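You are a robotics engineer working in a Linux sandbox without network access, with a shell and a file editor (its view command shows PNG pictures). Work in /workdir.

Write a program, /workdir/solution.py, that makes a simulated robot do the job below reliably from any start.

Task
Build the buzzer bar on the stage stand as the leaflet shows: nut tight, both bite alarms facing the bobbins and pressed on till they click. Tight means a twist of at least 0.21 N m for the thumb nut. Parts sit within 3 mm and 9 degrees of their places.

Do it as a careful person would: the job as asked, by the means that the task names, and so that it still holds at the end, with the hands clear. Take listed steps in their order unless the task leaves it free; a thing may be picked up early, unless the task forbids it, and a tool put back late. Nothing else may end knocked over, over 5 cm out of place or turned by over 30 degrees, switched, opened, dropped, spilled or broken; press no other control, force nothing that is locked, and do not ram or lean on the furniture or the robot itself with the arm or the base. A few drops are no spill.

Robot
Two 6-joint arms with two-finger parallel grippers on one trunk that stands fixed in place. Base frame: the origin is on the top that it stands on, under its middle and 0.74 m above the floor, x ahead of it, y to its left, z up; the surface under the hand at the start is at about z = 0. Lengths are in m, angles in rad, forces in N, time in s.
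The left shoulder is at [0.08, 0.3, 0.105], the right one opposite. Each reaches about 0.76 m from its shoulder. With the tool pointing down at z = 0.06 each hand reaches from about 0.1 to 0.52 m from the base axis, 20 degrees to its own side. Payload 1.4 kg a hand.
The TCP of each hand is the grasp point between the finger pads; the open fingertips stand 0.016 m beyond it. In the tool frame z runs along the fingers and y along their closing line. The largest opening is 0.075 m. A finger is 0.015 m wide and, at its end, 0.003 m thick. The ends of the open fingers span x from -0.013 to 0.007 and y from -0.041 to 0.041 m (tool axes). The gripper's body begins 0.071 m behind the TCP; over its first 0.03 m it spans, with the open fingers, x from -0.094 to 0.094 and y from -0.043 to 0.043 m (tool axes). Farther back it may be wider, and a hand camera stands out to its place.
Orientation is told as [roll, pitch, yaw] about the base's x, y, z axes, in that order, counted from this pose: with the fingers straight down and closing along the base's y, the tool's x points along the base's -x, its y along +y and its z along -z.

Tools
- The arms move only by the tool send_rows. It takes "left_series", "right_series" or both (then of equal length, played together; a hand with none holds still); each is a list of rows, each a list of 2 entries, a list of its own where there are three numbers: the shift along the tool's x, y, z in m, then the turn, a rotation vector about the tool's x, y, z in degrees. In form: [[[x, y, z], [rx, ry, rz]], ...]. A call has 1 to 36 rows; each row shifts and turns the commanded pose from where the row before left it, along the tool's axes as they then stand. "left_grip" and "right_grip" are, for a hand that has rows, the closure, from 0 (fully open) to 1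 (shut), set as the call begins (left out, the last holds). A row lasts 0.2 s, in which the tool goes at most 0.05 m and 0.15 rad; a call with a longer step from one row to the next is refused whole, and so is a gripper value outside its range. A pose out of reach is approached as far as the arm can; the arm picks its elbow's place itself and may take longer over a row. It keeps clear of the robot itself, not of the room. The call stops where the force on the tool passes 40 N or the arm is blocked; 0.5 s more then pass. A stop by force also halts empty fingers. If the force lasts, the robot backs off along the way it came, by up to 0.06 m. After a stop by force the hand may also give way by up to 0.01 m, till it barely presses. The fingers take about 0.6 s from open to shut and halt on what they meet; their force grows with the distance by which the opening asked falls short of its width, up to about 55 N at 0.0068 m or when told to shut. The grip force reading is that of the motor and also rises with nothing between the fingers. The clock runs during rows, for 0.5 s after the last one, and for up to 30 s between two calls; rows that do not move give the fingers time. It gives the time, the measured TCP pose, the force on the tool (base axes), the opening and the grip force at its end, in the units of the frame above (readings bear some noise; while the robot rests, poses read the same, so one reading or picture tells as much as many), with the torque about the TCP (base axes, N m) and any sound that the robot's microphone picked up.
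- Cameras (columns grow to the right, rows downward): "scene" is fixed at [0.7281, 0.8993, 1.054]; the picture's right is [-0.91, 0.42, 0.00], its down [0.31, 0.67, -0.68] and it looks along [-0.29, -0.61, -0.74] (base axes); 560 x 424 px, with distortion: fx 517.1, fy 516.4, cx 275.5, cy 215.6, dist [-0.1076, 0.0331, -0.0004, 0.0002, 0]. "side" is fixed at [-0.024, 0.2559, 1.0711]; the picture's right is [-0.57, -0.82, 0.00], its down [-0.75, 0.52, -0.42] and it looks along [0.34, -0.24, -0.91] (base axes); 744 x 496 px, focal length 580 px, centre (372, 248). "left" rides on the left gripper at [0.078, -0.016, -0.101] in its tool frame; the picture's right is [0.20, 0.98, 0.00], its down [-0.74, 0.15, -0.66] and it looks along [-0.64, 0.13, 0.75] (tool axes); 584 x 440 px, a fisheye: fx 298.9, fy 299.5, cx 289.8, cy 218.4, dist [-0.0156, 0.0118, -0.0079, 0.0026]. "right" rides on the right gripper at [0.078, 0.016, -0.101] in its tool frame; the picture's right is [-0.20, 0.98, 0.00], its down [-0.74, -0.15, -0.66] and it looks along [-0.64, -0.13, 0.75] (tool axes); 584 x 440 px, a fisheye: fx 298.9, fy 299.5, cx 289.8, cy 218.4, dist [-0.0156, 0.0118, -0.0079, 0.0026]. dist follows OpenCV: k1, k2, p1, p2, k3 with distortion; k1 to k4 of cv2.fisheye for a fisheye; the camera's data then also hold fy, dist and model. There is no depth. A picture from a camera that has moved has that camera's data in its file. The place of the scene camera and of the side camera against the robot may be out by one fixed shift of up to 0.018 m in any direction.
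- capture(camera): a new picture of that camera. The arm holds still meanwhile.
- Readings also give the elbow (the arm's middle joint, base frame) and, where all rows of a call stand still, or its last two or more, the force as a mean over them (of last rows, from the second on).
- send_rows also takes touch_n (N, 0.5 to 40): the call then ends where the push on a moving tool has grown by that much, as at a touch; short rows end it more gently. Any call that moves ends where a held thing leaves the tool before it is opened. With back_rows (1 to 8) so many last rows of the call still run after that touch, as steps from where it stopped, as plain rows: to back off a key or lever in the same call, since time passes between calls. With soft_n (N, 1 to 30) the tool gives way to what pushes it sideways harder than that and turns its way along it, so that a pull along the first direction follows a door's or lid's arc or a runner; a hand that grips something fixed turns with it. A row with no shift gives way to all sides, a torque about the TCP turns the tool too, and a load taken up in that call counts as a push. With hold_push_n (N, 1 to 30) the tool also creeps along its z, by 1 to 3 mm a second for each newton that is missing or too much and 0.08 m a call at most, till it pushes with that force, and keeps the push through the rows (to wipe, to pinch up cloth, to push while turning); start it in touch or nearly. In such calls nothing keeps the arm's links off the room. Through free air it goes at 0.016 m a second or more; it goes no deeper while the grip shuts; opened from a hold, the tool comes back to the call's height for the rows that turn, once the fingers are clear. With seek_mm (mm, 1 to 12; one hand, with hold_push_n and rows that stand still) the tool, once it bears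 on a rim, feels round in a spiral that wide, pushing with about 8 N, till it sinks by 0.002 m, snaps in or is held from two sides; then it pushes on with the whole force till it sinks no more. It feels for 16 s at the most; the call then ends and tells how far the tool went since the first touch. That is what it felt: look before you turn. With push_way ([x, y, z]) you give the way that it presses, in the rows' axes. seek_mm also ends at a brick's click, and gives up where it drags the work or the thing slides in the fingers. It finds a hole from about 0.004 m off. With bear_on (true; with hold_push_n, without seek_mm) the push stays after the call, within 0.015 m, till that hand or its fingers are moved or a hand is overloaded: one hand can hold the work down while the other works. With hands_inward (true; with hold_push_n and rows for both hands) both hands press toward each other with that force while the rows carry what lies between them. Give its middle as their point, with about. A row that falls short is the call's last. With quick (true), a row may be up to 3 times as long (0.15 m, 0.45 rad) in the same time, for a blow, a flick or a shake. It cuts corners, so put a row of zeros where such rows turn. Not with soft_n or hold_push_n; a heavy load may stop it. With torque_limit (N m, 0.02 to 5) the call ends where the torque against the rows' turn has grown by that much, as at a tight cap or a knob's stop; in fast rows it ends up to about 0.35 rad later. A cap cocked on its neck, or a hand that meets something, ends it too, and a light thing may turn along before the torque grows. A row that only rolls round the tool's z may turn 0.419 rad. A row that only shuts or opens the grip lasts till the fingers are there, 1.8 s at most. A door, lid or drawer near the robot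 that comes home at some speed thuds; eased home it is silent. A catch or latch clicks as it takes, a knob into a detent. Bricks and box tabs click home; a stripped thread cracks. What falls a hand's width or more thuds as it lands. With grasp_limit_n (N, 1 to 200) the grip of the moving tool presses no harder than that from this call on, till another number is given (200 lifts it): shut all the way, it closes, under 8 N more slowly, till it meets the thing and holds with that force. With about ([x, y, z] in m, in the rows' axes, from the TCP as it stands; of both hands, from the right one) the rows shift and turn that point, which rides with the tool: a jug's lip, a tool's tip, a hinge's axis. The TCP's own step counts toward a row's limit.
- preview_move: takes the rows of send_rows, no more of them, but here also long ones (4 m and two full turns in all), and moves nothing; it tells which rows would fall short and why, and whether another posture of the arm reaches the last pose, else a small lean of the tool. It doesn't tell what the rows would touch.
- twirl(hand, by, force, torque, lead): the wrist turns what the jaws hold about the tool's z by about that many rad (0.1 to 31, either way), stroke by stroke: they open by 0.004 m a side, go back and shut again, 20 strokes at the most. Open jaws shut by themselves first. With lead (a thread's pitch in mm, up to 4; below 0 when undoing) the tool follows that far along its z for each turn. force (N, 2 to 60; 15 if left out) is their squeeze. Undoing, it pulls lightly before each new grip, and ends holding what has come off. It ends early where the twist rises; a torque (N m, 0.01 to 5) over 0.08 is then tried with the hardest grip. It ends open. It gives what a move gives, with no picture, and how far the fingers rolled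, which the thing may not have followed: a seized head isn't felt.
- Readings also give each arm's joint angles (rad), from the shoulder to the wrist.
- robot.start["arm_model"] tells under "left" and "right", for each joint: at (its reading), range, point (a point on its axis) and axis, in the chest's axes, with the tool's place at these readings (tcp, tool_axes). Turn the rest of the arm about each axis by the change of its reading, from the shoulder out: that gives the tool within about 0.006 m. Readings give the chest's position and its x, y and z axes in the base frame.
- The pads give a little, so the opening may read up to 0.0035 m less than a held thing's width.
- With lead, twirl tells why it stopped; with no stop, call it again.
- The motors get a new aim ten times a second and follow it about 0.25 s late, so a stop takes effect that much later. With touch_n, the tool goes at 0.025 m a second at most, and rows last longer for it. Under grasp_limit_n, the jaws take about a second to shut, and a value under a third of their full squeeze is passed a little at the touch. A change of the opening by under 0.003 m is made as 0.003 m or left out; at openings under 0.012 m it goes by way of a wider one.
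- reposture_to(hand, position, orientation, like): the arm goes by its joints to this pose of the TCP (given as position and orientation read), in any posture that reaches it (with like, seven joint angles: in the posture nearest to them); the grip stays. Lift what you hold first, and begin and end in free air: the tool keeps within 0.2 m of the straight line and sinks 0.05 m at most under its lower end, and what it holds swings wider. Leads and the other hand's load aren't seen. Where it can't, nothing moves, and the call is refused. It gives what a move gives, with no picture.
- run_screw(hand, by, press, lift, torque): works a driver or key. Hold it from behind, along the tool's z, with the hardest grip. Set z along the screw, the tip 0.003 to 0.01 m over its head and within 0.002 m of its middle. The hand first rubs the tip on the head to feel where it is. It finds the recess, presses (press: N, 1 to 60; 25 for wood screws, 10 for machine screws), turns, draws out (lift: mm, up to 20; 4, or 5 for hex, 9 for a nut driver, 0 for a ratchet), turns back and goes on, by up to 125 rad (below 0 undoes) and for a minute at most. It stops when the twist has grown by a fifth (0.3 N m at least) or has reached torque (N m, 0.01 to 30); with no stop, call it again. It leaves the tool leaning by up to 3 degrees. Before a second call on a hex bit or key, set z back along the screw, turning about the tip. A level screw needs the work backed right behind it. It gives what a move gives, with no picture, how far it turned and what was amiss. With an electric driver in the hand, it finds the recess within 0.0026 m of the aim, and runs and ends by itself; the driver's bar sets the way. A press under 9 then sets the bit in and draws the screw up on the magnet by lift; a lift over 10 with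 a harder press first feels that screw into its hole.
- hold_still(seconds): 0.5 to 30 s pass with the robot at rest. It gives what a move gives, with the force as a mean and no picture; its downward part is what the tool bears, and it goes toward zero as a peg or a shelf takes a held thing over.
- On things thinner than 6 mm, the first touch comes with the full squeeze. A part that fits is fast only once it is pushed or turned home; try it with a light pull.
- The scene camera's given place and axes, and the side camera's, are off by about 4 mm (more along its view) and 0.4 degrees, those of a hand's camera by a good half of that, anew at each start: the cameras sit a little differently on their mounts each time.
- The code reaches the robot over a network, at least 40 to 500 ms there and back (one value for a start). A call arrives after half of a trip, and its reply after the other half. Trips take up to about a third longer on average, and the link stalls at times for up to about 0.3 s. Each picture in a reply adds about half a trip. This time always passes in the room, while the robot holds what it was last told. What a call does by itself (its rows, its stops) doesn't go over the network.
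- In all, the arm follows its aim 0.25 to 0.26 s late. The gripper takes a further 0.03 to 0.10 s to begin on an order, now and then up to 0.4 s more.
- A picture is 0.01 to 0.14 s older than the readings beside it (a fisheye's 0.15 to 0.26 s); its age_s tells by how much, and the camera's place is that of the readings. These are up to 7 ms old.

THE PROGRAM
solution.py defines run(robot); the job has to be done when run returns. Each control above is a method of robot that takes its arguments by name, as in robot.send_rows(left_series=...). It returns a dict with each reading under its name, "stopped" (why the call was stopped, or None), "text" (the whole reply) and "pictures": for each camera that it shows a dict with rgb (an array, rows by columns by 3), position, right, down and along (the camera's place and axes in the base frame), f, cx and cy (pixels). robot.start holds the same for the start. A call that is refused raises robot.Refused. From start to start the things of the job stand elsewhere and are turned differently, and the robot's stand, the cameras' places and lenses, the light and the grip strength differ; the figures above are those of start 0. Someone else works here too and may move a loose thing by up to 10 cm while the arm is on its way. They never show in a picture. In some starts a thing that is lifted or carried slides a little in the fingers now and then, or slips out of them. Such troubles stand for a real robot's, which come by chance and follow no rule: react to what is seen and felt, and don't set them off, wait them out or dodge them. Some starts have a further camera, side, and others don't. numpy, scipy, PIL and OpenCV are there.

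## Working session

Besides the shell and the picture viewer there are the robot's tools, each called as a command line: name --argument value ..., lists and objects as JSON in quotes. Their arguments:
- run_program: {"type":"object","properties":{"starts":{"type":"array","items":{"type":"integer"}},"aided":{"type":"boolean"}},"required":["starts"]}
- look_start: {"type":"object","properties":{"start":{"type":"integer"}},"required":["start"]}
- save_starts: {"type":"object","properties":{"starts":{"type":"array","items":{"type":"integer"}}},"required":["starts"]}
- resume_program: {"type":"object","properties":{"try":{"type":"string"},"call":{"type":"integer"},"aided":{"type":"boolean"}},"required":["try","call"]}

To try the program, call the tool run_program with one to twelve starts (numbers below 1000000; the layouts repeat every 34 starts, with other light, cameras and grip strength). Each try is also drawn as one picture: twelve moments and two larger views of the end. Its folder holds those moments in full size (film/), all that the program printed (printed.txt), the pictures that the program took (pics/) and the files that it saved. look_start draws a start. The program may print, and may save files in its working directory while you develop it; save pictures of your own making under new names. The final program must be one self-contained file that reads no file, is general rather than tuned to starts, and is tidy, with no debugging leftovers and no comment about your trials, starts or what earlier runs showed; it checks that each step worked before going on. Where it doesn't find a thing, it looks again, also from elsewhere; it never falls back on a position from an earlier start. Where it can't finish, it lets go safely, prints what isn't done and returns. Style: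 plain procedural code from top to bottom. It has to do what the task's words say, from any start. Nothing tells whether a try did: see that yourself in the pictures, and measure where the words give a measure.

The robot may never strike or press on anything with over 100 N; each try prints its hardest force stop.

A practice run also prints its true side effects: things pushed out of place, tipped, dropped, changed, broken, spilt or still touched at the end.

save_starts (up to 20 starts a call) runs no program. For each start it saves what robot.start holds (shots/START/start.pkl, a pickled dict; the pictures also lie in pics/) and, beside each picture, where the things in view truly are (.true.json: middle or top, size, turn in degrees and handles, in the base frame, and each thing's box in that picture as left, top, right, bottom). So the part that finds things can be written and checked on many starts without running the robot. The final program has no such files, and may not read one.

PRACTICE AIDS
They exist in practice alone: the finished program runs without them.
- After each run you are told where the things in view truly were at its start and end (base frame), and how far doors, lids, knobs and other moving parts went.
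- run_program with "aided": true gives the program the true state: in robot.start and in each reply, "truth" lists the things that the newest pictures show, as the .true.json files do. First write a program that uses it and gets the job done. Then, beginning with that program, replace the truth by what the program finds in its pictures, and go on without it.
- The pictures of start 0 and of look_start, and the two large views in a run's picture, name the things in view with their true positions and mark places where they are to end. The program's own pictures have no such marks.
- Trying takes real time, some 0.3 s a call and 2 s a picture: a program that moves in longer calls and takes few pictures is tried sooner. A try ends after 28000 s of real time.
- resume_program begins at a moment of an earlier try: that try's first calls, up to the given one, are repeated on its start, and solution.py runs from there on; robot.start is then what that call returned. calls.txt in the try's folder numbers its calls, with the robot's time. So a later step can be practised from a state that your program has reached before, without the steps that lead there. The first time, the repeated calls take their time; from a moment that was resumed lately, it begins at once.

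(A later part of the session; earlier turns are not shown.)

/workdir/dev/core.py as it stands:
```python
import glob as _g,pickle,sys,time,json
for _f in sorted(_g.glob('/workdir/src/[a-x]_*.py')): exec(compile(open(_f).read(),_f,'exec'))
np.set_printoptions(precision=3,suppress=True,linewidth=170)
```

```bash
cd /workdir; ls -la . src dev; wc -l src/*.py dev/*.py
```

```text
.:
total 40
drwxr-xr-x  8 agent agent 4096 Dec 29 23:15 .
drwxr-xr-x 22 root  root  4096 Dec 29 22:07 ..
drwxr-xr-x  3 agent agent 4096 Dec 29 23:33 dev
drwxr-xr-x  2 agent agent 4096 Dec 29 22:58 pics
drwxr-xr-x  6 agent agent 4096 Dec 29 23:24 runs
drwxr-xr-x 36 agent agent 4096 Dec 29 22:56 shots
-rw-r--r--  1 agent agent  845 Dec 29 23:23 solution.py
drwxr-xr-x  3 agent agent 4096 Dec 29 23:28 src
drwxr-xr-x  3 agent agent 4096 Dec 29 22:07 start0

dev:
total 88
drwxr-xr-x 3 agent agent  4096 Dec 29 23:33 .
drwxr-xr-x 8 agent agent  4096 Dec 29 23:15 ..
drwxr-xr-x 2 agent agent  4096 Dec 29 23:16 __pycache__
-rw-r--r-- 1 agent agent 15780 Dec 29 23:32 ba.pkl
-rw-r--r-- 1 agent agent  4610 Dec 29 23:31 ba.py
-rw-r--r-- 1 agent agent   552 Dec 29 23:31 cl.py
-rw-r--r-- 1 agent agent   195 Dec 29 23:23 core.py
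-rw-r--r-- 1 agent agent   557 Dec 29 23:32 err.py
-rw-r--r-- 1 agent agent  2295 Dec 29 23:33 err2.py
-rw-r--r-- 1 agent agent  4432 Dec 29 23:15 explore.py
-rw-r--r-- 1 agent agent  1720 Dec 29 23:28 fit1.py
-rw-r--r-- 1 agent agent  1469 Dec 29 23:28 hand0.py
-rw-r--r-- 1 agent agent  1989 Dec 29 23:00 kin.py
-rw-r--r-- 1 agent agent  1520 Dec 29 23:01 mot.py
-rw-r--r-- 1 agent agent   540 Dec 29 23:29 ov.py
-rw-r--r-- 1 agent agent  3446 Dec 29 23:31 shapes.py
-rw-r--r-- 1 agent agent  1713 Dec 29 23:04 view.py

src:
total 40
drwxr-xr-x 3 agent agent  4096 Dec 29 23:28 .
drwxr-xr-x 8 agent agent  4096 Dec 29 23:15 ..
drwxr-xr-x 2 agent agent  4096 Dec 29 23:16 __pycache__
-rw-r--r-- 1 agent agent  4696 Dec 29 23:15 a_geom.py
-rw-r--r-- 1 agent agent  7289 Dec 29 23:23 b_solids.py
-rw-r--r-- 1 agent agent 11687 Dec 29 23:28 d_edges.py
  152 src/a_geom.py
  141 src/b_solids.py
  206 src/d_edges.py
   72 dev/ba.py
   11 dev/cl.py
    3 dev/core.py
   10 dev/err.py
   28 dev/err2.py
   84 dev/explore.py
   31 dev/fit1.py
   21 dev/hand0.py
   45 dev/kin.py
   34 dev/mot.py
   11 dev/ov.py
   41 dev/shapes.py
   35 dev/view.py
  925 total
```

```bash
cd /workdir; cat src/a_geom.py src/b_solids.py
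```

```text
import itertools
import math

import cv2
import numpy as np
from scipy.spatial.transform import Rotation

MM = 0.001
DEG = math.pi / 180
HANDS = ("left", "right")
UP = np.array([0.0, 0.0, 1.0])


# ---------------------------------------------------------------- geometry

def shift(x=0.0, y=0.0, z=0.0):
    pose = np.eye(4)
    pose[:3, 3] = x, y, z
    return pose


def turn(axis, angle):
    """Turn about x, y or z (axis 0, 1, 2); an array of angles gives an array of poses."""
    angle = np.asarray(angle, float)
    pose = np.zeros(angle.shape + (4, 4))
    i, j = (axis + 1) % 3, (axis + 2) % 3
    pose[..., axis, axis] = pose[..., 3, 3] = 1
    pose[..., i, i] = pose[..., j, j] = np.cos(angle)
    pose[..., j, i] = np.sin(angle)
    pose[..., i, j] = -np.sin(angle)
    return pose


def rot_x(angle):
    return turn(0, angle)


def rot_y(angle):
    return turn(1, angle)


def rot_z(angle):
    return turn(2, angle)


def inv(pose):
    out = np.zeros_like(pose)
    out[..., :3, :3] = np.swapaxes(pose[..., :3, :3], -1, -2)
    out[..., :3, 3] = -np.einsum("...ij,...j->...i", out[..., :3, :3], pose[..., :3, 3])
    out[..., 3, 3] = 1
    return out


def carry(pose, points):
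    """Points (n, 3) given in a frame, told in the frame that the pose (or poses) is told in."""
    return np.asarray(points) @ np.swapaxes(pose[..., :3, :3], -1, -2) + pose[..., None, :3, 3]


def from_step(step):
    """The pose of a shift (first three numbers) and a rotation vector (last three)."""
    pose = shift(*step[:3])
    pose[:3, :3] = cv2.Rodrigues(np.array(step[3:6], float))[0]
    return pose


def to_step(pose):
    return np.r_[pose[:3, 3], Rotation.from_matrix(pose[:3, :3]).as_rotvec()]


def blend(a, b, share):
    return a @ from_step(to_step(inv(a) @ b) * share)


def wrap(angle, period=2 * math.pi):
    return (angle + period / 2) % period - period / 2


def unit(v):
    return v / (np.linalg.norm(v, axis=-1, keepdims=True) + 1e-12)


def yaw_of(pose):
    return math.atan2(pose[1, 0] - pose[0, 1], pose[0, 0] + pose[1, 1])


def tilt_of(pose):
    return math.acos(np.clip(pose[2, 2], -1, 1))


def level(x, y, z, yaw):
    return shift(x, y, z) @ rot_z(yaw)


# ---------------------------------------------------------------- the arms

DOWN = np.diag([-1.0, 1.0, -1.0, 1.0])
SIDE = {"left": 1, "right": -1}
SHOULDER_OUT, UPPER_ARM, FOREARM, WRIST, TCP = 0.02, 0.264, (-0.06, 0.245), 0.074, (0.044, 0.0, 0.1663)
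JOINT_LOW = np.array([-2.5, -1.53, 0.45, -1.535, -1.45, -2.059])
JOINT_HIGH = np.array([2.5, 2.05, 3.05, 1.535, 1.45, 2.059])


def arm_base(hand):
    return np.array([0.06, 0.3 * SIDE[hand], 0.105])


def joint_frames(hand, q):
    """The frames of the six joints and of the tool, for joint angles of shape (..., 6)."""
    q = np.asarray(q, float)
    offsets = [arm_base(hand), (SHOULDER_OUT, 0, 0), (0, 0, UPPER_ARM), (FOREARM[0], 0, FOREARM[1]),
               (0, 0, WRIST), (0, 0, 0)]
    frames, pose = [], np.eye(4)
    for i, axis in enumerate((2, 1, 1, 1, 0, 2)):
        pose = pose @ shift(*offsets[i]) @ turn(axis, q[..., i])
        frames.append(pose)
    return frames + [pose @ shift(*TCP)]


def tool_at(hand, q):
    return joint_frames(hand, q)[6]


def joints_for(hand, pose):
    """Joint angles for tool poses (..., 4, 4), and how far they stay from their limits."""
    axes = pose[..., :3, :3]
    wrist = pose[..., :3, 3] - axes @ np.array(TCP) - arm_base(hand)
    swing = np.arctan2(wrist[..., 1], wrist[..., 0])
    axes = rot_z(-swing)[..., :3, :3] @ axes
    pitch = np.arctan2(axes[..., 0, 2], axes[..., 2, 2])
    out = np.hypot(wrist[..., 0], wrist[..., 1]) - SHOULDER_OUT - WRIST * np.sin(pitch)
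    up = wrist[..., 2] - WRIST * np.cos(pitch)
    fore = math.hypot(*FOREARM)
    bend = np.arccos(np.clip((out ** 2 + up ** 2 - UPPER_ARM ** 2 - fore ** 2) / (2 * UPPER_ARM * fore), -1, 1))
    shoulder = np.arctan2(out, up) - np.arctan2(fore * np.sin(bend), UPPER_ARM + fore * np.cos(bend))
    elbow = bend - math.atan2(*FOREARM)
    q = np.stack([swing, shoulder, elbow, wrap(pitch - shoulder - elbow), -np.arcsin(np.clip(axes[..., 1, 2], -1, 1)),
                  np.arctan2(axes[..., 1, 0], axes[..., 1, 1])], -1)
    return q, np.minimum(q - JOINT_LOW, JOINT_HIGH - q).min(-1)


def read_pose(reply, hand):
    pose = shift(*reply[hand + "_position"])
    pose[:3, :3] = Rotation.from_euler("xyz", reply[hand + "_orientation"]).as_matrix()
    return pose @ DOWN


def camera_mount(hand):
    s = SIDE[hand]
    u, _, v = np.linalg.svd(np.array([[0.2 * s, -0.74, -0.644], [0.98, 0.153 * s, 0.132 * s], [0, -0.657, 0.754]]))
    pose = shift(0.078, -0.016 * s, -0.101)
    pose[:3, :3] = u @ v
    return pose


# ---------------------------------------------------------------- solids

PAINTS = ("table", "black", "grey", "steel", "red", "blue", "brass", "lime", "wood", "paper", "hand")
PAINT = {name: number for number, name in enumerate(PAINTS)}
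MOST_FACES = 52


def rect(x0, x1, y0, y1, z, corner=0.0):
    """A ring of points (mm) round a rectangle, with rounded corners if asked."""
    ring = []
    for k, (x, y) in enumerate(((x1 - corner, y1 - corner), (x0 + corner, y1 - corner),
                                (x0 + corner, y0 + corner), (x1 - corner, y0 + corner))):
        for a in (np.array([0, 0.5, 1]) + k) * math.pi / 2 if corner else [0]:
            ring.append((x + corner * math.cos(a), y + corner * math.sin(a), z))
    return np.array(ring)


def square(x, y, z, width):
    return rect(x - width / 2, x + width / 2, y - width / 2, y + width / 2, z)


def circle(x, y, z, width, count=16):
    a = np.arange(count) * 2 * math.pi / count
    radius = width / (1 + math.cos(math.pi / count))
    return np.c_[x + radius * np.cos(a), y + radius * np.sin(a), np.full(count, z)]


def solid(paint, *rings, hole=None, pose=None, edges=True):
    """A convex solid lofted through rings (mm). A hole is a ring that is drawn on both end faces."""
    rings = np.array(rings) * MM
    if pose is not None:
        rings = carry(pose, rings)
    levels, count = rings.shape[:2]
    middle = rings.mean((0, 1))

    def plane(corners):
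        normal = unit(np.cross(corners - corners.mean(0), np.roll(corners, -1, 0) - corners.mean(0)).sum(0))
        normal *= np.sign(normal @ (corners.mean(0) - middle))
        return np.r_[normal, (corners @ normal).max()]

    ends = [plane(rings[0]), plane(rings[-1])]
    sides = [[plane(np.array([rings[k, i], rings[k, (i + 1) % count], rings[k + 1, (i + 1) % count], rings[k + 1, i]]))
              for i in range(count)] for k in range(levels - 1)]
    lines = []
    for k, i in itertools.product(range(levels), range(count)):
        below, above = ends[0] if k == 0 else sides[k - 1][i], ends[1] if k == levels - 1 else sides[k][i]
        lines.append((rings[k, i], rings[k, (i + 1) % count], below[:3], above[:3], 0))
        if k < levels - 1:
            lines.append((rings[k, i], rings[k + 1, i], sides[k][i - 1][:3], sides[k][i][:3], int(count > 6)))
    if hole is not None:
        for end, ring in zip(ends, rings[[0, -1]]):
            rim = np.c_[hole[:, :2] * MM, np.full(len(hole), ring[0, 2])]
            lines += [(a, b, end[:3], end[:3], 2) for a, b in zip(rim, np.roll(rim, -1, 0))]
    planes = np.tile([0.0, 0.0, 0.0, 1.0], (MOST_FACES, 1))
    planes[:2 + count * (levels - 1)] = ends + [p for row in sides for p in row]
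    return dict(paint=PAINT[paint], points=rings.reshape(-1, 3), planes=planes, lines=lines if edges else [],
                middle=middle, radius=np.linalg.norm(rings - middle, axis=2).max())


def model(solids, spacing=1.5 * MM, counts=None):
    """Gathers solids into arrays, with sample points along all their edges."""
    lines = [line + (number,) for number, s in enumerate(solids) for line in s["lines"]]
    a, b, first, second, kind, owner = (np.array(column) for column in zip(*lines))
    length = np.linalg.norm(b - a, axis=1)
    counts = np.maximum(1, np.round(length / spacing)).astype(int) if counts is None else counts
    line = np.repeat(np.arange(len(lines)), counts)
    share = np.concatenate([(np.arange(n) + 0.5) / n for n in counts])
    return dict(solids=solids, counts=counts, at=a[line] + (b - a)[line] * share[:, None], way=unit(b - a)[line],
                first=first[line], second=second[line], kind=kind[line], owner=owner[line],
                length=(length / counts)[line], points=np.vstack([s["points"] for s in solids]),
                **{key: np.array([s[key] for s in solids]) for key in ("planes", "paint", "middle", "radius")})


def cast(things, eye, rays):
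    """For unit rays from an eye: distance to the first solid, its paint, and which of the (model, pose) pairs it is."""
    depth, paint, which = np.full(len(rays), np.inf), np.zeros(len(rays), int), np.full(len(rays), -1)
    for number, (shape, pose) in enumerate(things):
        origin, ways = (eye - pose[:3, 3]) @ pose[:3, :3], rays @ pose[:3, :3]
        toward = shape["middle"] - origin
        along = ways @ toward.T
        near = ((toward ** 2).sum(1) - np.maximum(along, 0) ** 2) < shape["radius"] ** 2
        for k in np.flatnonzero(near.any(0)):
            some = np.flatnonzero(near[:, k])
            planes = shape["planes"][k][shape["planes"][k][:, :3].any(1)]
            slope = ways[some] @ planes[:, :3].T
            reach = (planes[:, 3] - planes[:, :3] @ origin) / np.where(slope == 0, 1e-12, slope)
            enter, leave = np.where(slope < 0, reach, 0).max(1), np.where(slope >= 0, reach, np.inf).min(1)
            hit = (enter < leave) & (enter < depth[some])
            depth[some[hit]], paint[some[hit]], which[some[hit]] = enter[hit], shape["paint"][k], number
    return depth, paint, which


# ---------------------------------------------------------------- cameras

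def camera_pose(picture):
    u, _, v = np.linalg.svd(np.c_[picture["right"], picture["down"], picture["along"]])
    pose = shift(*picture["position"])
    pose[:3, :3] = u @ v
    return pose


def project(picture, points):
    """Pixels of points that are told in the camera's own frame."""
    x, y, z = points[..., 0], points[..., 1], points[..., 2]
    k = picture.get("dist", np.zeros(5))
    if picture.get("model") == "fisheye":
        off = np.hypot(x, y) + 1e-12
        angle = np.minimum(np.arctan2(off, z), 1.5)
        scale = angle * (1 + sum(k[i] * angle ** (2 * i + 2) for i in range(4))) / off
        a, b = x * scale, y * scale
    else:
        a, b = np.clip(x / np.maximum(z, 1e-6), -1.2, 1.2), np.clip(y / np.maximum(z, 1e-6), -1.2, 1.2)
        r2 = a * a + b * b
        scale = 1 + r2 * (k[0] + r2 * (k[1] + r2 * k[4]))
        a, b = (a * scale + 2 * k[2] * a * b + k[3] * (r2 + 2 * a * a),
                b * scale + k[2] * (r2 + 2 * b * b) + 2 * k[3] * a * b)
    return np.stack([picture["f"] * a + picture["cx"], picture.get("fy", picture["f"]) * b + picture["cy"]], -1)


def rays_of(picture, pixels):
    """Unit rays, in the camera's own frame, through pixels."""
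    focal = np.array([picture["f"], picture.get("fy", picture["f"])])
    flat = (pixels - [picture["cx"], picture["cy"]]) / focal
    for _ in range(4):
        if picture.get("model") == "fisheye":
            angle = np.linalg.norm(flat, axis=-1, keepdims=True) + 1e-9
            rays = np.concatenate([flat * np.sin(angle) / angle, np.cos(angle)], -1)
        else:
            rays = unit(np.concatenate([flat, np.ones_like(flat[..., :1])], -1))
        flat = flat + (pixels - project(picture, rays)) / focal
    return rays


def sample(image, pixels):
    """Values of an image at pixels of any shape (..., 2)."""
    flat = pixels.reshape(-1, 2).astype(np.float32)
    grid = np.vstack([flat, np.zeros((-len(flat) % 512, 2), np.float32)]).reshape(-1, 512, 2)
    values = cv2.remap(image, grid, None, cv2.INTER_LINEAR, borderMode=cv2.BORDER_REPLICATE)
    return values.reshape((-1,) + image.shape[2:])[:len(flat)].reshape(pixels.shape[:-1] + image.shape[2:])
```

```bash
cd /workdir; cat src/d_edges.py; cat dev/shapes.py dev/hand0.py
```

```text
# ---------------------------------------------------------------- fitting a model to a picture

# Each paint against the table's colour: lightness, blueness and greenness, and how much they vary.
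PAINT_TONE = np.array([[1.0, 0.0, 0.0], [0.2, 0.1, 0.0], [0.5, 0.3, 0.0], [1.0, 0.35, 0.0], [0.55, -0.7, -0.4],
                       [0.9, 1.3, -0.1], [0.7, -0.7, 0.25], [1.1, -0.3, 0.6], [1.45, 0.05, 0.05], [1.9, 0.7, 0.0],
                       [0.45, 0.25, 0.0]])
PAINT_SPREAD = np.array([[0.2, 0.05, 0.03], [0.1, 0.1, 0.03], [0.2, 0.15, 0.03], [0.7, 0.25, 0.05], [0.3, 0.3, 0.15],
                         [0.5, 0.5, 0.15], [0.5, 0.3, 0.1], [0.5, 0.4, 0.2], [0.2, 0.1, 0.06], [0.7, 0.4, 0.1],
                         [0.25, 0.15, 0.03]])
CHANNEL_GAIN = np.array([1.0, 1.3, 2.0], np.float32)


def pixel_rays(picture, step):
    rows, columns = picture["rgb"].shape[:2]
    grid = np.stack(np.meshgrid(np.arange(0, columns, step), np.arange(0, rows, step)), -1) + (step - 1) / 2
    return rays_of(picture, grid)


def make_view(picture, camera, blockers):
    """A picture's colours against the table's, and for each pixel how far the robot lets it see."""
    rows, columns = picture["rgb"].shape[:2]
    rays = pixel_rays(picture, 4)
    ways = rays.reshape(-1, 3) @ camera[:3, :3].T
    free = np.minimum(cast(blockers, camera[:3, 3], ways)[0], 9).reshape(rays.shape[:2]).astype(np.float32)
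    if picture.get("model") == "fisheye":
        free[rays[..., 2] < math.cos(1.0)] = 0
    small = cv2.resize(picture["rgb"], free.shape[::-1], interpolation=cv2.INTER_AREA).reshape(-1, 3).astype(np.float32)
    ground = camera[:2, 3] + ways[:, :2] * (camera[2, 3] / np.maximum(-ways[:, 2], 1e-3))[:, None]
    red, green, blue = small.T
    woody = (free.ravel() > 8) & (red > 1.1 * green) & (green > 1.08 * blue) & (blue > 0.33 * red) & (red > 30)
    near = woody & (np.linalg.norm(ground - [0.33, 0.08], axis=1) < 0.45)
    chosen = small[near] if near.sum() > 300 else small[woody] if woody.sum() > 50 else np.array([[130.0, 95.0, 65.0]])
    bright = chosen.sum(1)
    table = np.median(chosen / bright[:, None], axis=0) * np.median(bright)
    mix = np.array([[1, 1, 1], [-3, 0, 3], [-1.5, 3, -1.5]]) / 3 / table
    tone = cv2.transform(picture["rgb"].astype(np.float32), mix.astype(np.float32))
    free = cv2.resize(cv2.erode(free, np.ones((3, 3))), None, fx=4, fy=4, interpolation=cv2.INTER_NEAREST)
    free = np.ascontiguousarray(free[:rows, :columns])
    free[:3] = free[-3:] = free[:, :3] = free[:, -3:] = 0
    return dict(picture=picture, tone=tone, free=free, blurred={})


def blurred(view, scale):
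    scale = 0.7 * 1.5 ** round(math.log(max(scale, 0.7) / 0.7, 1.5))
    if scale not in view["blurred"]:
        view["blurred"][scale] = cv2.GaussianBlur(view["tone"], (0, 0), scale)
    return view["blurred"][scale]


def outline(view, shape, pose, others, most):
    """The edge samples that a model at this pose (in the camera's frame) should show, and what they should look like."""
    picture, axes = view["picture"], pose[:3, :3]
    at = carry(pose, shape["at"])
    first, second = (((shape[key] @ axes.T) * at).sum(1) < 0 for key in ("first", "second"))
    keep = np.flatnonzero(np.where(shape["kind"] == 1, first != second, first | second))
    pixel = project(picture, at[keep])
    along = (project(picture, at[keep] + 1e-4 * shape["way"][keep] @ axes.T) - pixel) / 1e-4
    length = np.linalg.norm(along, axis=1) * shape["length"][keep]
    stride = max(length.sum() / (2.5 * most), 2.0)
    some = np.flatnonzero(np.diff(np.floor(np.cumsum(length) / stride), prepend=0) > 0)
    keep, pixel, across = keep[some], pixel[some], unit(along[some])[:, ::-1] * [1, -1]
    span = np.maximum(length[some], stride)
    distance = np.linalg.norm(at[keep], axis=1)
    rays = rays_of(picture, np.vstack([pixel, pixel - 1.5 * across, pixel + 1.5 * across]))
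    depth, paint, which = (a.reshape(3, -1) for a in cast([(shape, pose)] + others, np.zeros(3), rays))
    hidden = (depth[0] < distance - 2 * MM) | ((depth[1:] < distance - 6 * MM) & (which[1:] > 0)).any(0)
    same, own = paint[1] == paint[2], shape["paint"][shape["owner"][keep]]
    thin = (which[1:] != 0).all(0)
    step = np.abs(np.minimum(depth[1], 9) - np.minimum(depth[2], 9)) > 3 * MM
    weight = np.where(same, np.where(own == PAINT["steel"], np.where(step, 0.5, 0.35), 0.15), 1.0)
    weight[same & (own == PAINT["black"])] = 0
    dull = np.isin(paint[1:], [PAINT["black"], PAINT["grey"], PAINT["hand"]]).all(0)
    weight[dull & ~same] = 0.3
    weight[shape["kind"][keep] == 2] = 0.4
    shown = ~hidden & ~thin & (weight > 0)
    contrast = PAINT_TONE[paint[2]] - PAINT_TONE[paint[1]]
    sure = np.abs(contrast) > np.hypot(PAINT_SPREAD[paint[1]], PAINT_SPREAD[paint[2]])
    sign = np.where(sure, np.sign(contrast), 0)
    loose = np.where(sure, 0, np.where(sure[:, 1:].any(1, keepdims=True), [0.45, 0.3, 0.3], [0.8, 0.6, 0.3]))
    fields = dict(index=keep, at=shape["at"][keep], across=across, weight=weight, span=span,
                  sign=(sign * CHANNEL_GAIN).astype(np.float32), loose=(loose * CHANNEL_GAIN).astype(np.float32))
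    return {key: value[shown] for key, value in fields.items()}


def edge_strength(before, after, sign, loose):
    change = after - before
    wanted = np.maximum(change * sign, 0) + np.abs(change) * loose
    return np.sqrt((wanted * wanted).sum(-1)) / (0.35 + 0.5 * np.abs(before[..., 0] + after[..., 0]))


def moved(pose, steps):
    """Poses after small steps (n, 6): a shift, and a turn about the pose's origin, both in the outer frame's axes."""
    poses = np.tile(pose, (len(steps), 1, 1))
    poses[:, :3, :3] = Rotation.from_rotvec(steps[:, 3:]).as_matrix() @ pose[:3, :3]
    poses[:, :3, 3] += steps[:, :3]
    return poses


def pixel_slopes(picture, pose, points):
    """Pixels of a model's points and their derivatives (n, 2, 6) by a small step of the pose."""
    at = carry(pose, points)
    pixel = project(picture, at)
    by_shift = np.stack([(project(picture, at + 1e-5 * e) - pixel) / 1e-5 for e in np.eye(3)], -1)
    return pixel, np.concatenate([by_shift, np.cross((at - pose[:3, 3])[:, None], by_shift)], -1)


def root_of(cov):
    values, vectors = np.linalg.eigh(cov)
    return vectors * np.sqrt(np.maximum(values, 1e-14))


def rate_poses(view, marks, poses, scale):
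    """How well the picture's edges agree with the marks at each pose, from 0 to 1."""
    at = carry(poses, marks["at"]).astype(np.float32)
    pixel = project(view["picture"], at)
    image, reach = blurred(view, 0.6 * scale), marks["across"] * max(scale, 1.3)
    strength = edge_strength(sample(image, pixel - reach), sample(image, pixel + reach), marks["sign"], marks["loose"])
    seen = sample(view["free"], pixel) > np.linalg.norm(at, axis=-1)
    return np.where(seen, strength ** 2 / (strength ** 2 + 0.22 ** 2), 0.35) @ marks["weight"] / marks["weight"].sum()


def search_steps(view, marks, pose, root, rng):
    """The few best steps, in units of the prior's root, found from coarse to fine."""
    slopes = pixel_slopes(view["picture"], pose, marks["at"])[1] @ root
    values, vectors = np.linalg.eigh(np.einsum("nij,nik->jk", slopes, slopes) / len(slopes))
    spread = np.sqrt(np.maximum(values, 1e-9))
    if spread.max() < 1.5:
        return [np.zeros(6)]
    size = np.ptp(project(view["picture"], carry(pose, marks["at"])), axis=0).max()
    scale = float(np.clip(spread.max() / 2.5, 1.5, np.clip(size / 14, 2, 7)))
    count = int(np.clip(8 * np.prod(np.maximum(1, 2 * spread / scale)), 150, 3000))
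    tries = np.vstack([np.zeros(6), rng.normal(size=(count, 6)) * 1.3]) * np.where(spread > 0.4 * scale, 1, 0.2)
    while True:
        marks_won = rate_poses(view, marks, moved(pose, tries @ (root @ vectors).T), scale) - 0.004 * (tries ** 2).sum(1)
        best = []
        for k in np.argsort(-marks_won)[:200]:
            if len(best) < (6 if scale > 3 else 3) and all(np.linalg.norm((tries[k] - b) * spread) > 1.7 * scale for b in best):
                best.append(tries[k])
        if scale < 1.6:
            return [vectors @ b for b in best]
        reach = 1 / np.sqrt(1 + (spread / (0.7 * scale)) ** 2)
        tries = np.vstack([best] + [b + rng.normal(size=(70, 6)) * reach for b in best])
        scale = max(1.5, scale / 1.5)


def find_edges(view, marks, pose, reach):
    """For each mark: the places (pixels along its normal) and strengths of the edges near it, and its slopes."""
    pixel, slopes = pixel_slopes(view["picture"], pose, marks["at"])
    across = marks["across"]
    places = np.arange(-reach - 1, reach + 1.25, 0.5)
    line = pixel[:, None] + places[:, None] * across[:, None]
    sideways = across[:, None, ::-1] * [1.3, -1.3]
    profile = sum(sample(blurred(view, 0.7), line + k * sideways) for k in (-1, 0, 1)) / 3
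    before, after, sign, loose = profile[:, :-4], profile[:, 4:], marks["sign"][:, None], marks["loose"][:, None]
    strength = edge_strength(before, after, sign, loose)
    steep = strength * (0.35 + 0.5 * np.abs(before[..., 0] + after[..., 0]))
    a, b, c = steep[:, :-2], steep[:, 1:-1], steep[:, 2:]
    peak = (b > a) & (b >= c)
    places = places[3:-3] + np.where(peak, 0.25 * (a - c) / np.minimum(a - 2 * b + c, -1e-9), 0)
    distance = np.linalg.norm(carry(pose, marks["at"]), axis=1)
    seen = sample(view["free"], pixel) > distance
    return places, np.where(peak, strength[:, 1:-1], 0), np.einsum("ni,nij->nj", across, slopes), seen


def match_edges(places, strengths, expected, width):
    """Where each mark's edge most likely lies, and how surely."""
    power = strengths ** 2 / (strengths ** 2 + 0.25 ** 2) * np.maximum(strengths - 0.04, 0)
    odds = power * np.exp(-0.5 * ((places - expected[:, None]) / width) ** 2)
    total = odds.sum(1) + 1e-12
    return (odds * places).sum(1) / total, total / (total + 0.012)


def polish(view, shape, pose, others, root, step):
    """Refines a step on the edges; tells the share of the edges found and what they say about the step."""
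    for reach, widths in ((6, (2.5, 1.8, 1.3, 1.0)), (4, (1.2, 0.9, 0.8, 0.8))):
        now = moved(pose, (root @ step)[None])[0]
        marks = outline(view, shape, now, others, 350)
        if len(marks["at"]) < 8:
            return None
        places, strengths, slopes, seen = find_edges(view, marks, now, reach)
        slopes, start = slopes @ root, step
        worth = marks["weight"] * seen * np.minimum(marks["span"], 10)
        for width in widths:
            found, sure = match_edges(places, strengths, slopes @ (step - start), width)
            weights = worth * sure / 10 / 0.6 ** 2
            facts = slopes.T @ (slopes * weights[:, None])
            pull = slopes.T @ (weights * (found + slopes @ start))
            step = np.linalg.solve(facts + np.eye(6), pull)
    if worth.sum() < 12:
        return None
    share = worth @ sure / worth.sum()
    whole = marks["weight"] @ np.minimum(marks["span"], 10)
    return dict(step=step, facts=facts, pull=pull, share=share, length=worth.sum(), seen=worth.sum() / whole,
                merit=(share - 0.5) * math.sqrt(worth.sum() / whole) - 0.004 * step @ step,
                pose=moved(pose, (root @ step)[None])[0])


def fit_model(view, shape, pose, others, root, rng):
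    """The best fit of a model near a pose in the camera's frame; the root tells how far it may be off."""
    marks = outline(view, shape, pose, others, 90)
    if len(marks["at"]) < 8:
        return None
    fits = [polish(view, shape, pose, others, root, step) for step in search_steps(view, marks, pose, root, rng)]
    return max((fit for fit in fits if fit), key=lambda fit: fit["merit"], default=None)
# parametric shapes for measuring
from core import *
PAR=dict(
 stand=dict(px=54.5,py=42,pz=6,bx=44,by=31.5,wd=18,wz=1.2,fd=34,fz=12,fz2=16,cd=22,kz0=54,kz1=60,kd=27,bw=12,bz=70,bz2=73,bw2=8,sd=8,sz=89.6),
 bar=dict(ex=85,ey=30,ed=30,h=13.5,hw=29,hh=13.5,ho=12.5,aw=13,ah=13.5,a0y=-2,a1y=36,pw=10,pz=41,pz2=44,pw2=6),
 arm=dict(w=26,h=8,ho=11,sw=10,sh=8,ey=58,ed=19,eh=7,pd=4,pz=28),
 ears=dict(w=26,h=7.5,ho=11,y0=13,y1=30,bx=24,bh=7.5,rx=18,ry=23.5,rd=5,tz=111,td=6.5,top=120),
 alarm=dict(fw=21.3,fz=14,ho=11,bx=20.5,by0=13,by1=13,bz=63.5,c=3,e=1.5,hx0=4.5,hx1=21,hx2=15,hx3=20,hy=11.6,hy2=11.6,top=86),
 bobbin=dict(d=20,z0=4,z1=23,top=27,bd=19,ho=6),
 nut=dict(d=30,h=12,ho=9),
 peg=dict(w=70,h=11.5,d=8,top=23),
)
def build(kind,p):
    class P: pass
    P.__dict__
    for k,v in p.items(): setattr(P,k,v)
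    def cyl(paint,x,y,z0,z1,d,**k): return solid(paint,circle(x,y,z0,d),circle(x,y,z1,d),**k)
    def box(paint,x0,x1,y0,y1,z0,z1,**k): return solid(paint,rect(x0,x1,y0,y1,z0),rect(x0,x1,y0,y1,z1),**k)
    if kind=='stand':
        return [box('black',-P.px,P.px,-P.py,P.py,0,P.pz)]+[cyl('steel',sx*P.bx,sy*P.by,P.pz,P.pz+P.wz,P.wd) for sx in(-1,1) for sy in(-1,1)]+[
          solid('steel',circle(0,0,P.pz,P.fd),circle(0,0,P.fz,P.fd),circle(0,0,P.fz2,P.cd)),cyl('steel',0,0,P.fz2,P.kz0,P.cd),cyl('steel',0,0,P.kz0,P.kz1,P.kd),
          solid('steel',square(0,0,P.kz1,P.bw),square(0,0,P.bz,P.bw),square(0,0,P.bz2,P.bw2)),cyl('steel',0,0,P.bz2,P.sz,P.sd)]
    if kind=='bar':
        S=[box('black',-P.hw/2,P.hw/2,-P.hw/2,P.hw/2,0,P.hh,hole=square(0,0,0,P.ho))]
        for s in(-1,1):
            a=np.array([s*13,-P.a0y]);b=np.array([s*P.ex,-P.a1y]);n=unit(np.array([-(b-a)[1],(b-a)[0]]))*P.aw/2
            ring=np.array([a-n,b-n,b+n,a+n])
            S+=[solid('black',np.c_[ring,[0]*4],np.c_[ring,[P.ah]*4]),cyl('black',s*P.ex,-P.ey,0,P.h,P.ed),
               solid('steel',square(s*P.ex,-P.ey,P.h,P.pw),square(s*P.ex,-P.ey,P.pz,P.pw),square(s*P.ex,-P.ey,P.pz2,P.pw2))]
        return S
    if kind=='arm':
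        return [box('steel',-P.w/2,P.w/2,-P.w/2,P.w/2,0,P.h,hole=square(0,0,0,P.ho)),box('steel',-P.sw/2,P.sw/2,-P.ey+P.ed/2-2,-P.w/2+1,0,P.sh),cyl('steel',0,-P.ey,0,P.eh,P.ed),cyl('steel',0,-P.ey,P.eh,P.pz,P.pd)]
    if kind=='ears':
        return [box('black',-P.w/2,P.w/2,-P.w/2,P.y0+1,0,P.h,hole=square(0,0,0,P.ho)),box('black',-P.bx,P.bx,P.y0,P.y1,0,P.bh)]+[c for s in(-1,1) for c in(cyl('grey',s*P.rx,P.ry,P.bh,P.tz,P.rd),cyl('lime',s*P.rx,P.ry,P.tz,P.top,P.td))]
    if kind in('alarm',):
        return [box('red',-P.fw/2,P.fw/2,-P.fw/2,P.fw/2,0,P.fz,hole=square(0,0,0,P.ho)),solid('grey',rect(-P.bx+P.e,P.bx-P.e,-P.by0+P.e,P.by1-P.e,P.fz,P.c*0.5),rect(-P.bx,P.bx,-P.by0,P.by1,P.fz+P.e*1.2,P.c),rect(-P.bx,P.bx,-P.by0,P.by1,P.bz,P.c))]+[
          solid('grey',rect(*sorted((s*P.hx0,s*P.hx1)),-P.hy,P.hy,P.bz),rect(*sorted((s*P.hx2,s*P.hx3)),-P.hy2,P.hy2,P.top)) for s in(-1,1)]
    if kind=='bobbin': return [cyl('steel',0,0,0,P.z0,P.d),cyl('red',0,0,P.z0,P.z1,P.bd),cyl('steel',0,0,P.z1,P.top,P.d,hole=circle(0,0,0,P.ho,10))]
    if kind=='nut': return [cyl('brass',0,0,0,P.h,P.d,hole=circle(0,0,0,P.ho,10))]
    if kind=='peg': return [box('wood',-P.w/2,P.w/2,-P.w/2,P.w/2,0,P.h),cyl('wood',0,0,P.h,P.top,P.d)]
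KIND={'buzzer bar':'bar','bobbin arm':'arm','snag ears':'ears','red bobbin':'bobbin','blue bobbin':'bobbin','thumb nut':'nut','red bite alarm':'alarm','blue bite alarm':'alarm','peg block':'peg'}
from core import *
def finger_solids(side,opening):
    y=opening*500
    rings=[np.array([(x1,side*y,z),(x1,side*(y+t),z),(x0,side*(y+t),z),(x0,side*y,z)]) for z,x0,x1,t in((16,-1,6,2.5),(-12,-24,7,6),(-35,-42,7,15),(-48,-65,7,20),(-56,-100,7,24),(-69,-100,7,24))]
    return [solid('hand',a,b) for a,b in zip(rings,rings[1:])]
def hand_model(opening):
    return model(finger_solids(1,opening)+finger_solids(-1,opening)+[solid('hand',rect(-94,7,-45,45,-90),rect(-94,7,-45,45,-62))])
def draw(im,p,shape,pose,things,warp,col=(0,255,0),sil=False):
    X=carry(pose,shape['at']); v=unit(X)
    f1=((shape['first']@pose[:3,:3].T)*v).sum(1)<0; f2=((shape['second']@pose[:3,:3].T)*v).sum(1)<0
    ok=np.where((shape['kind']==1)|sil,f1!=f2,f1|f2)
    d=cast([(shape,pose)]+things,np.zeros(3),v)[0]; ok&=d>np.linalg.norm(X,axis=1)-0.0015
    for u in warp(X[ok]): 
        if abs(u).max()<1e4: cv2.circle(im,(int(round(u[0])),int(round(u[1]))),0,col,-1)
def closeup(p,at,half,n=400,up=None,gamma=0.6):
    "virtual pinhole view of camera-frame point; returns image and warp"
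    up=np.array([0,1.,0]) if up is None else up
    a=unit(at); r=unit(np.cross(a,up)); d=np.cross(a,r); D=np.linalg.norm(at)
    g=np.linspace(-half,half,n); uv=project(p,at+g[None,:,None]*r+g[:,None,None]*d).astype(np.float32)
    im=(255*(cv2.remap(p['rgb'],uv[...,0],uv[...,1],cv2.INTER_CUBIC)/255.)**gamma).astype(np.uint8)
    return im,lambda X:(np.c_[X@r,X@d]/(X@a)[:,None]*D/half+1)*(n-1)/2
```

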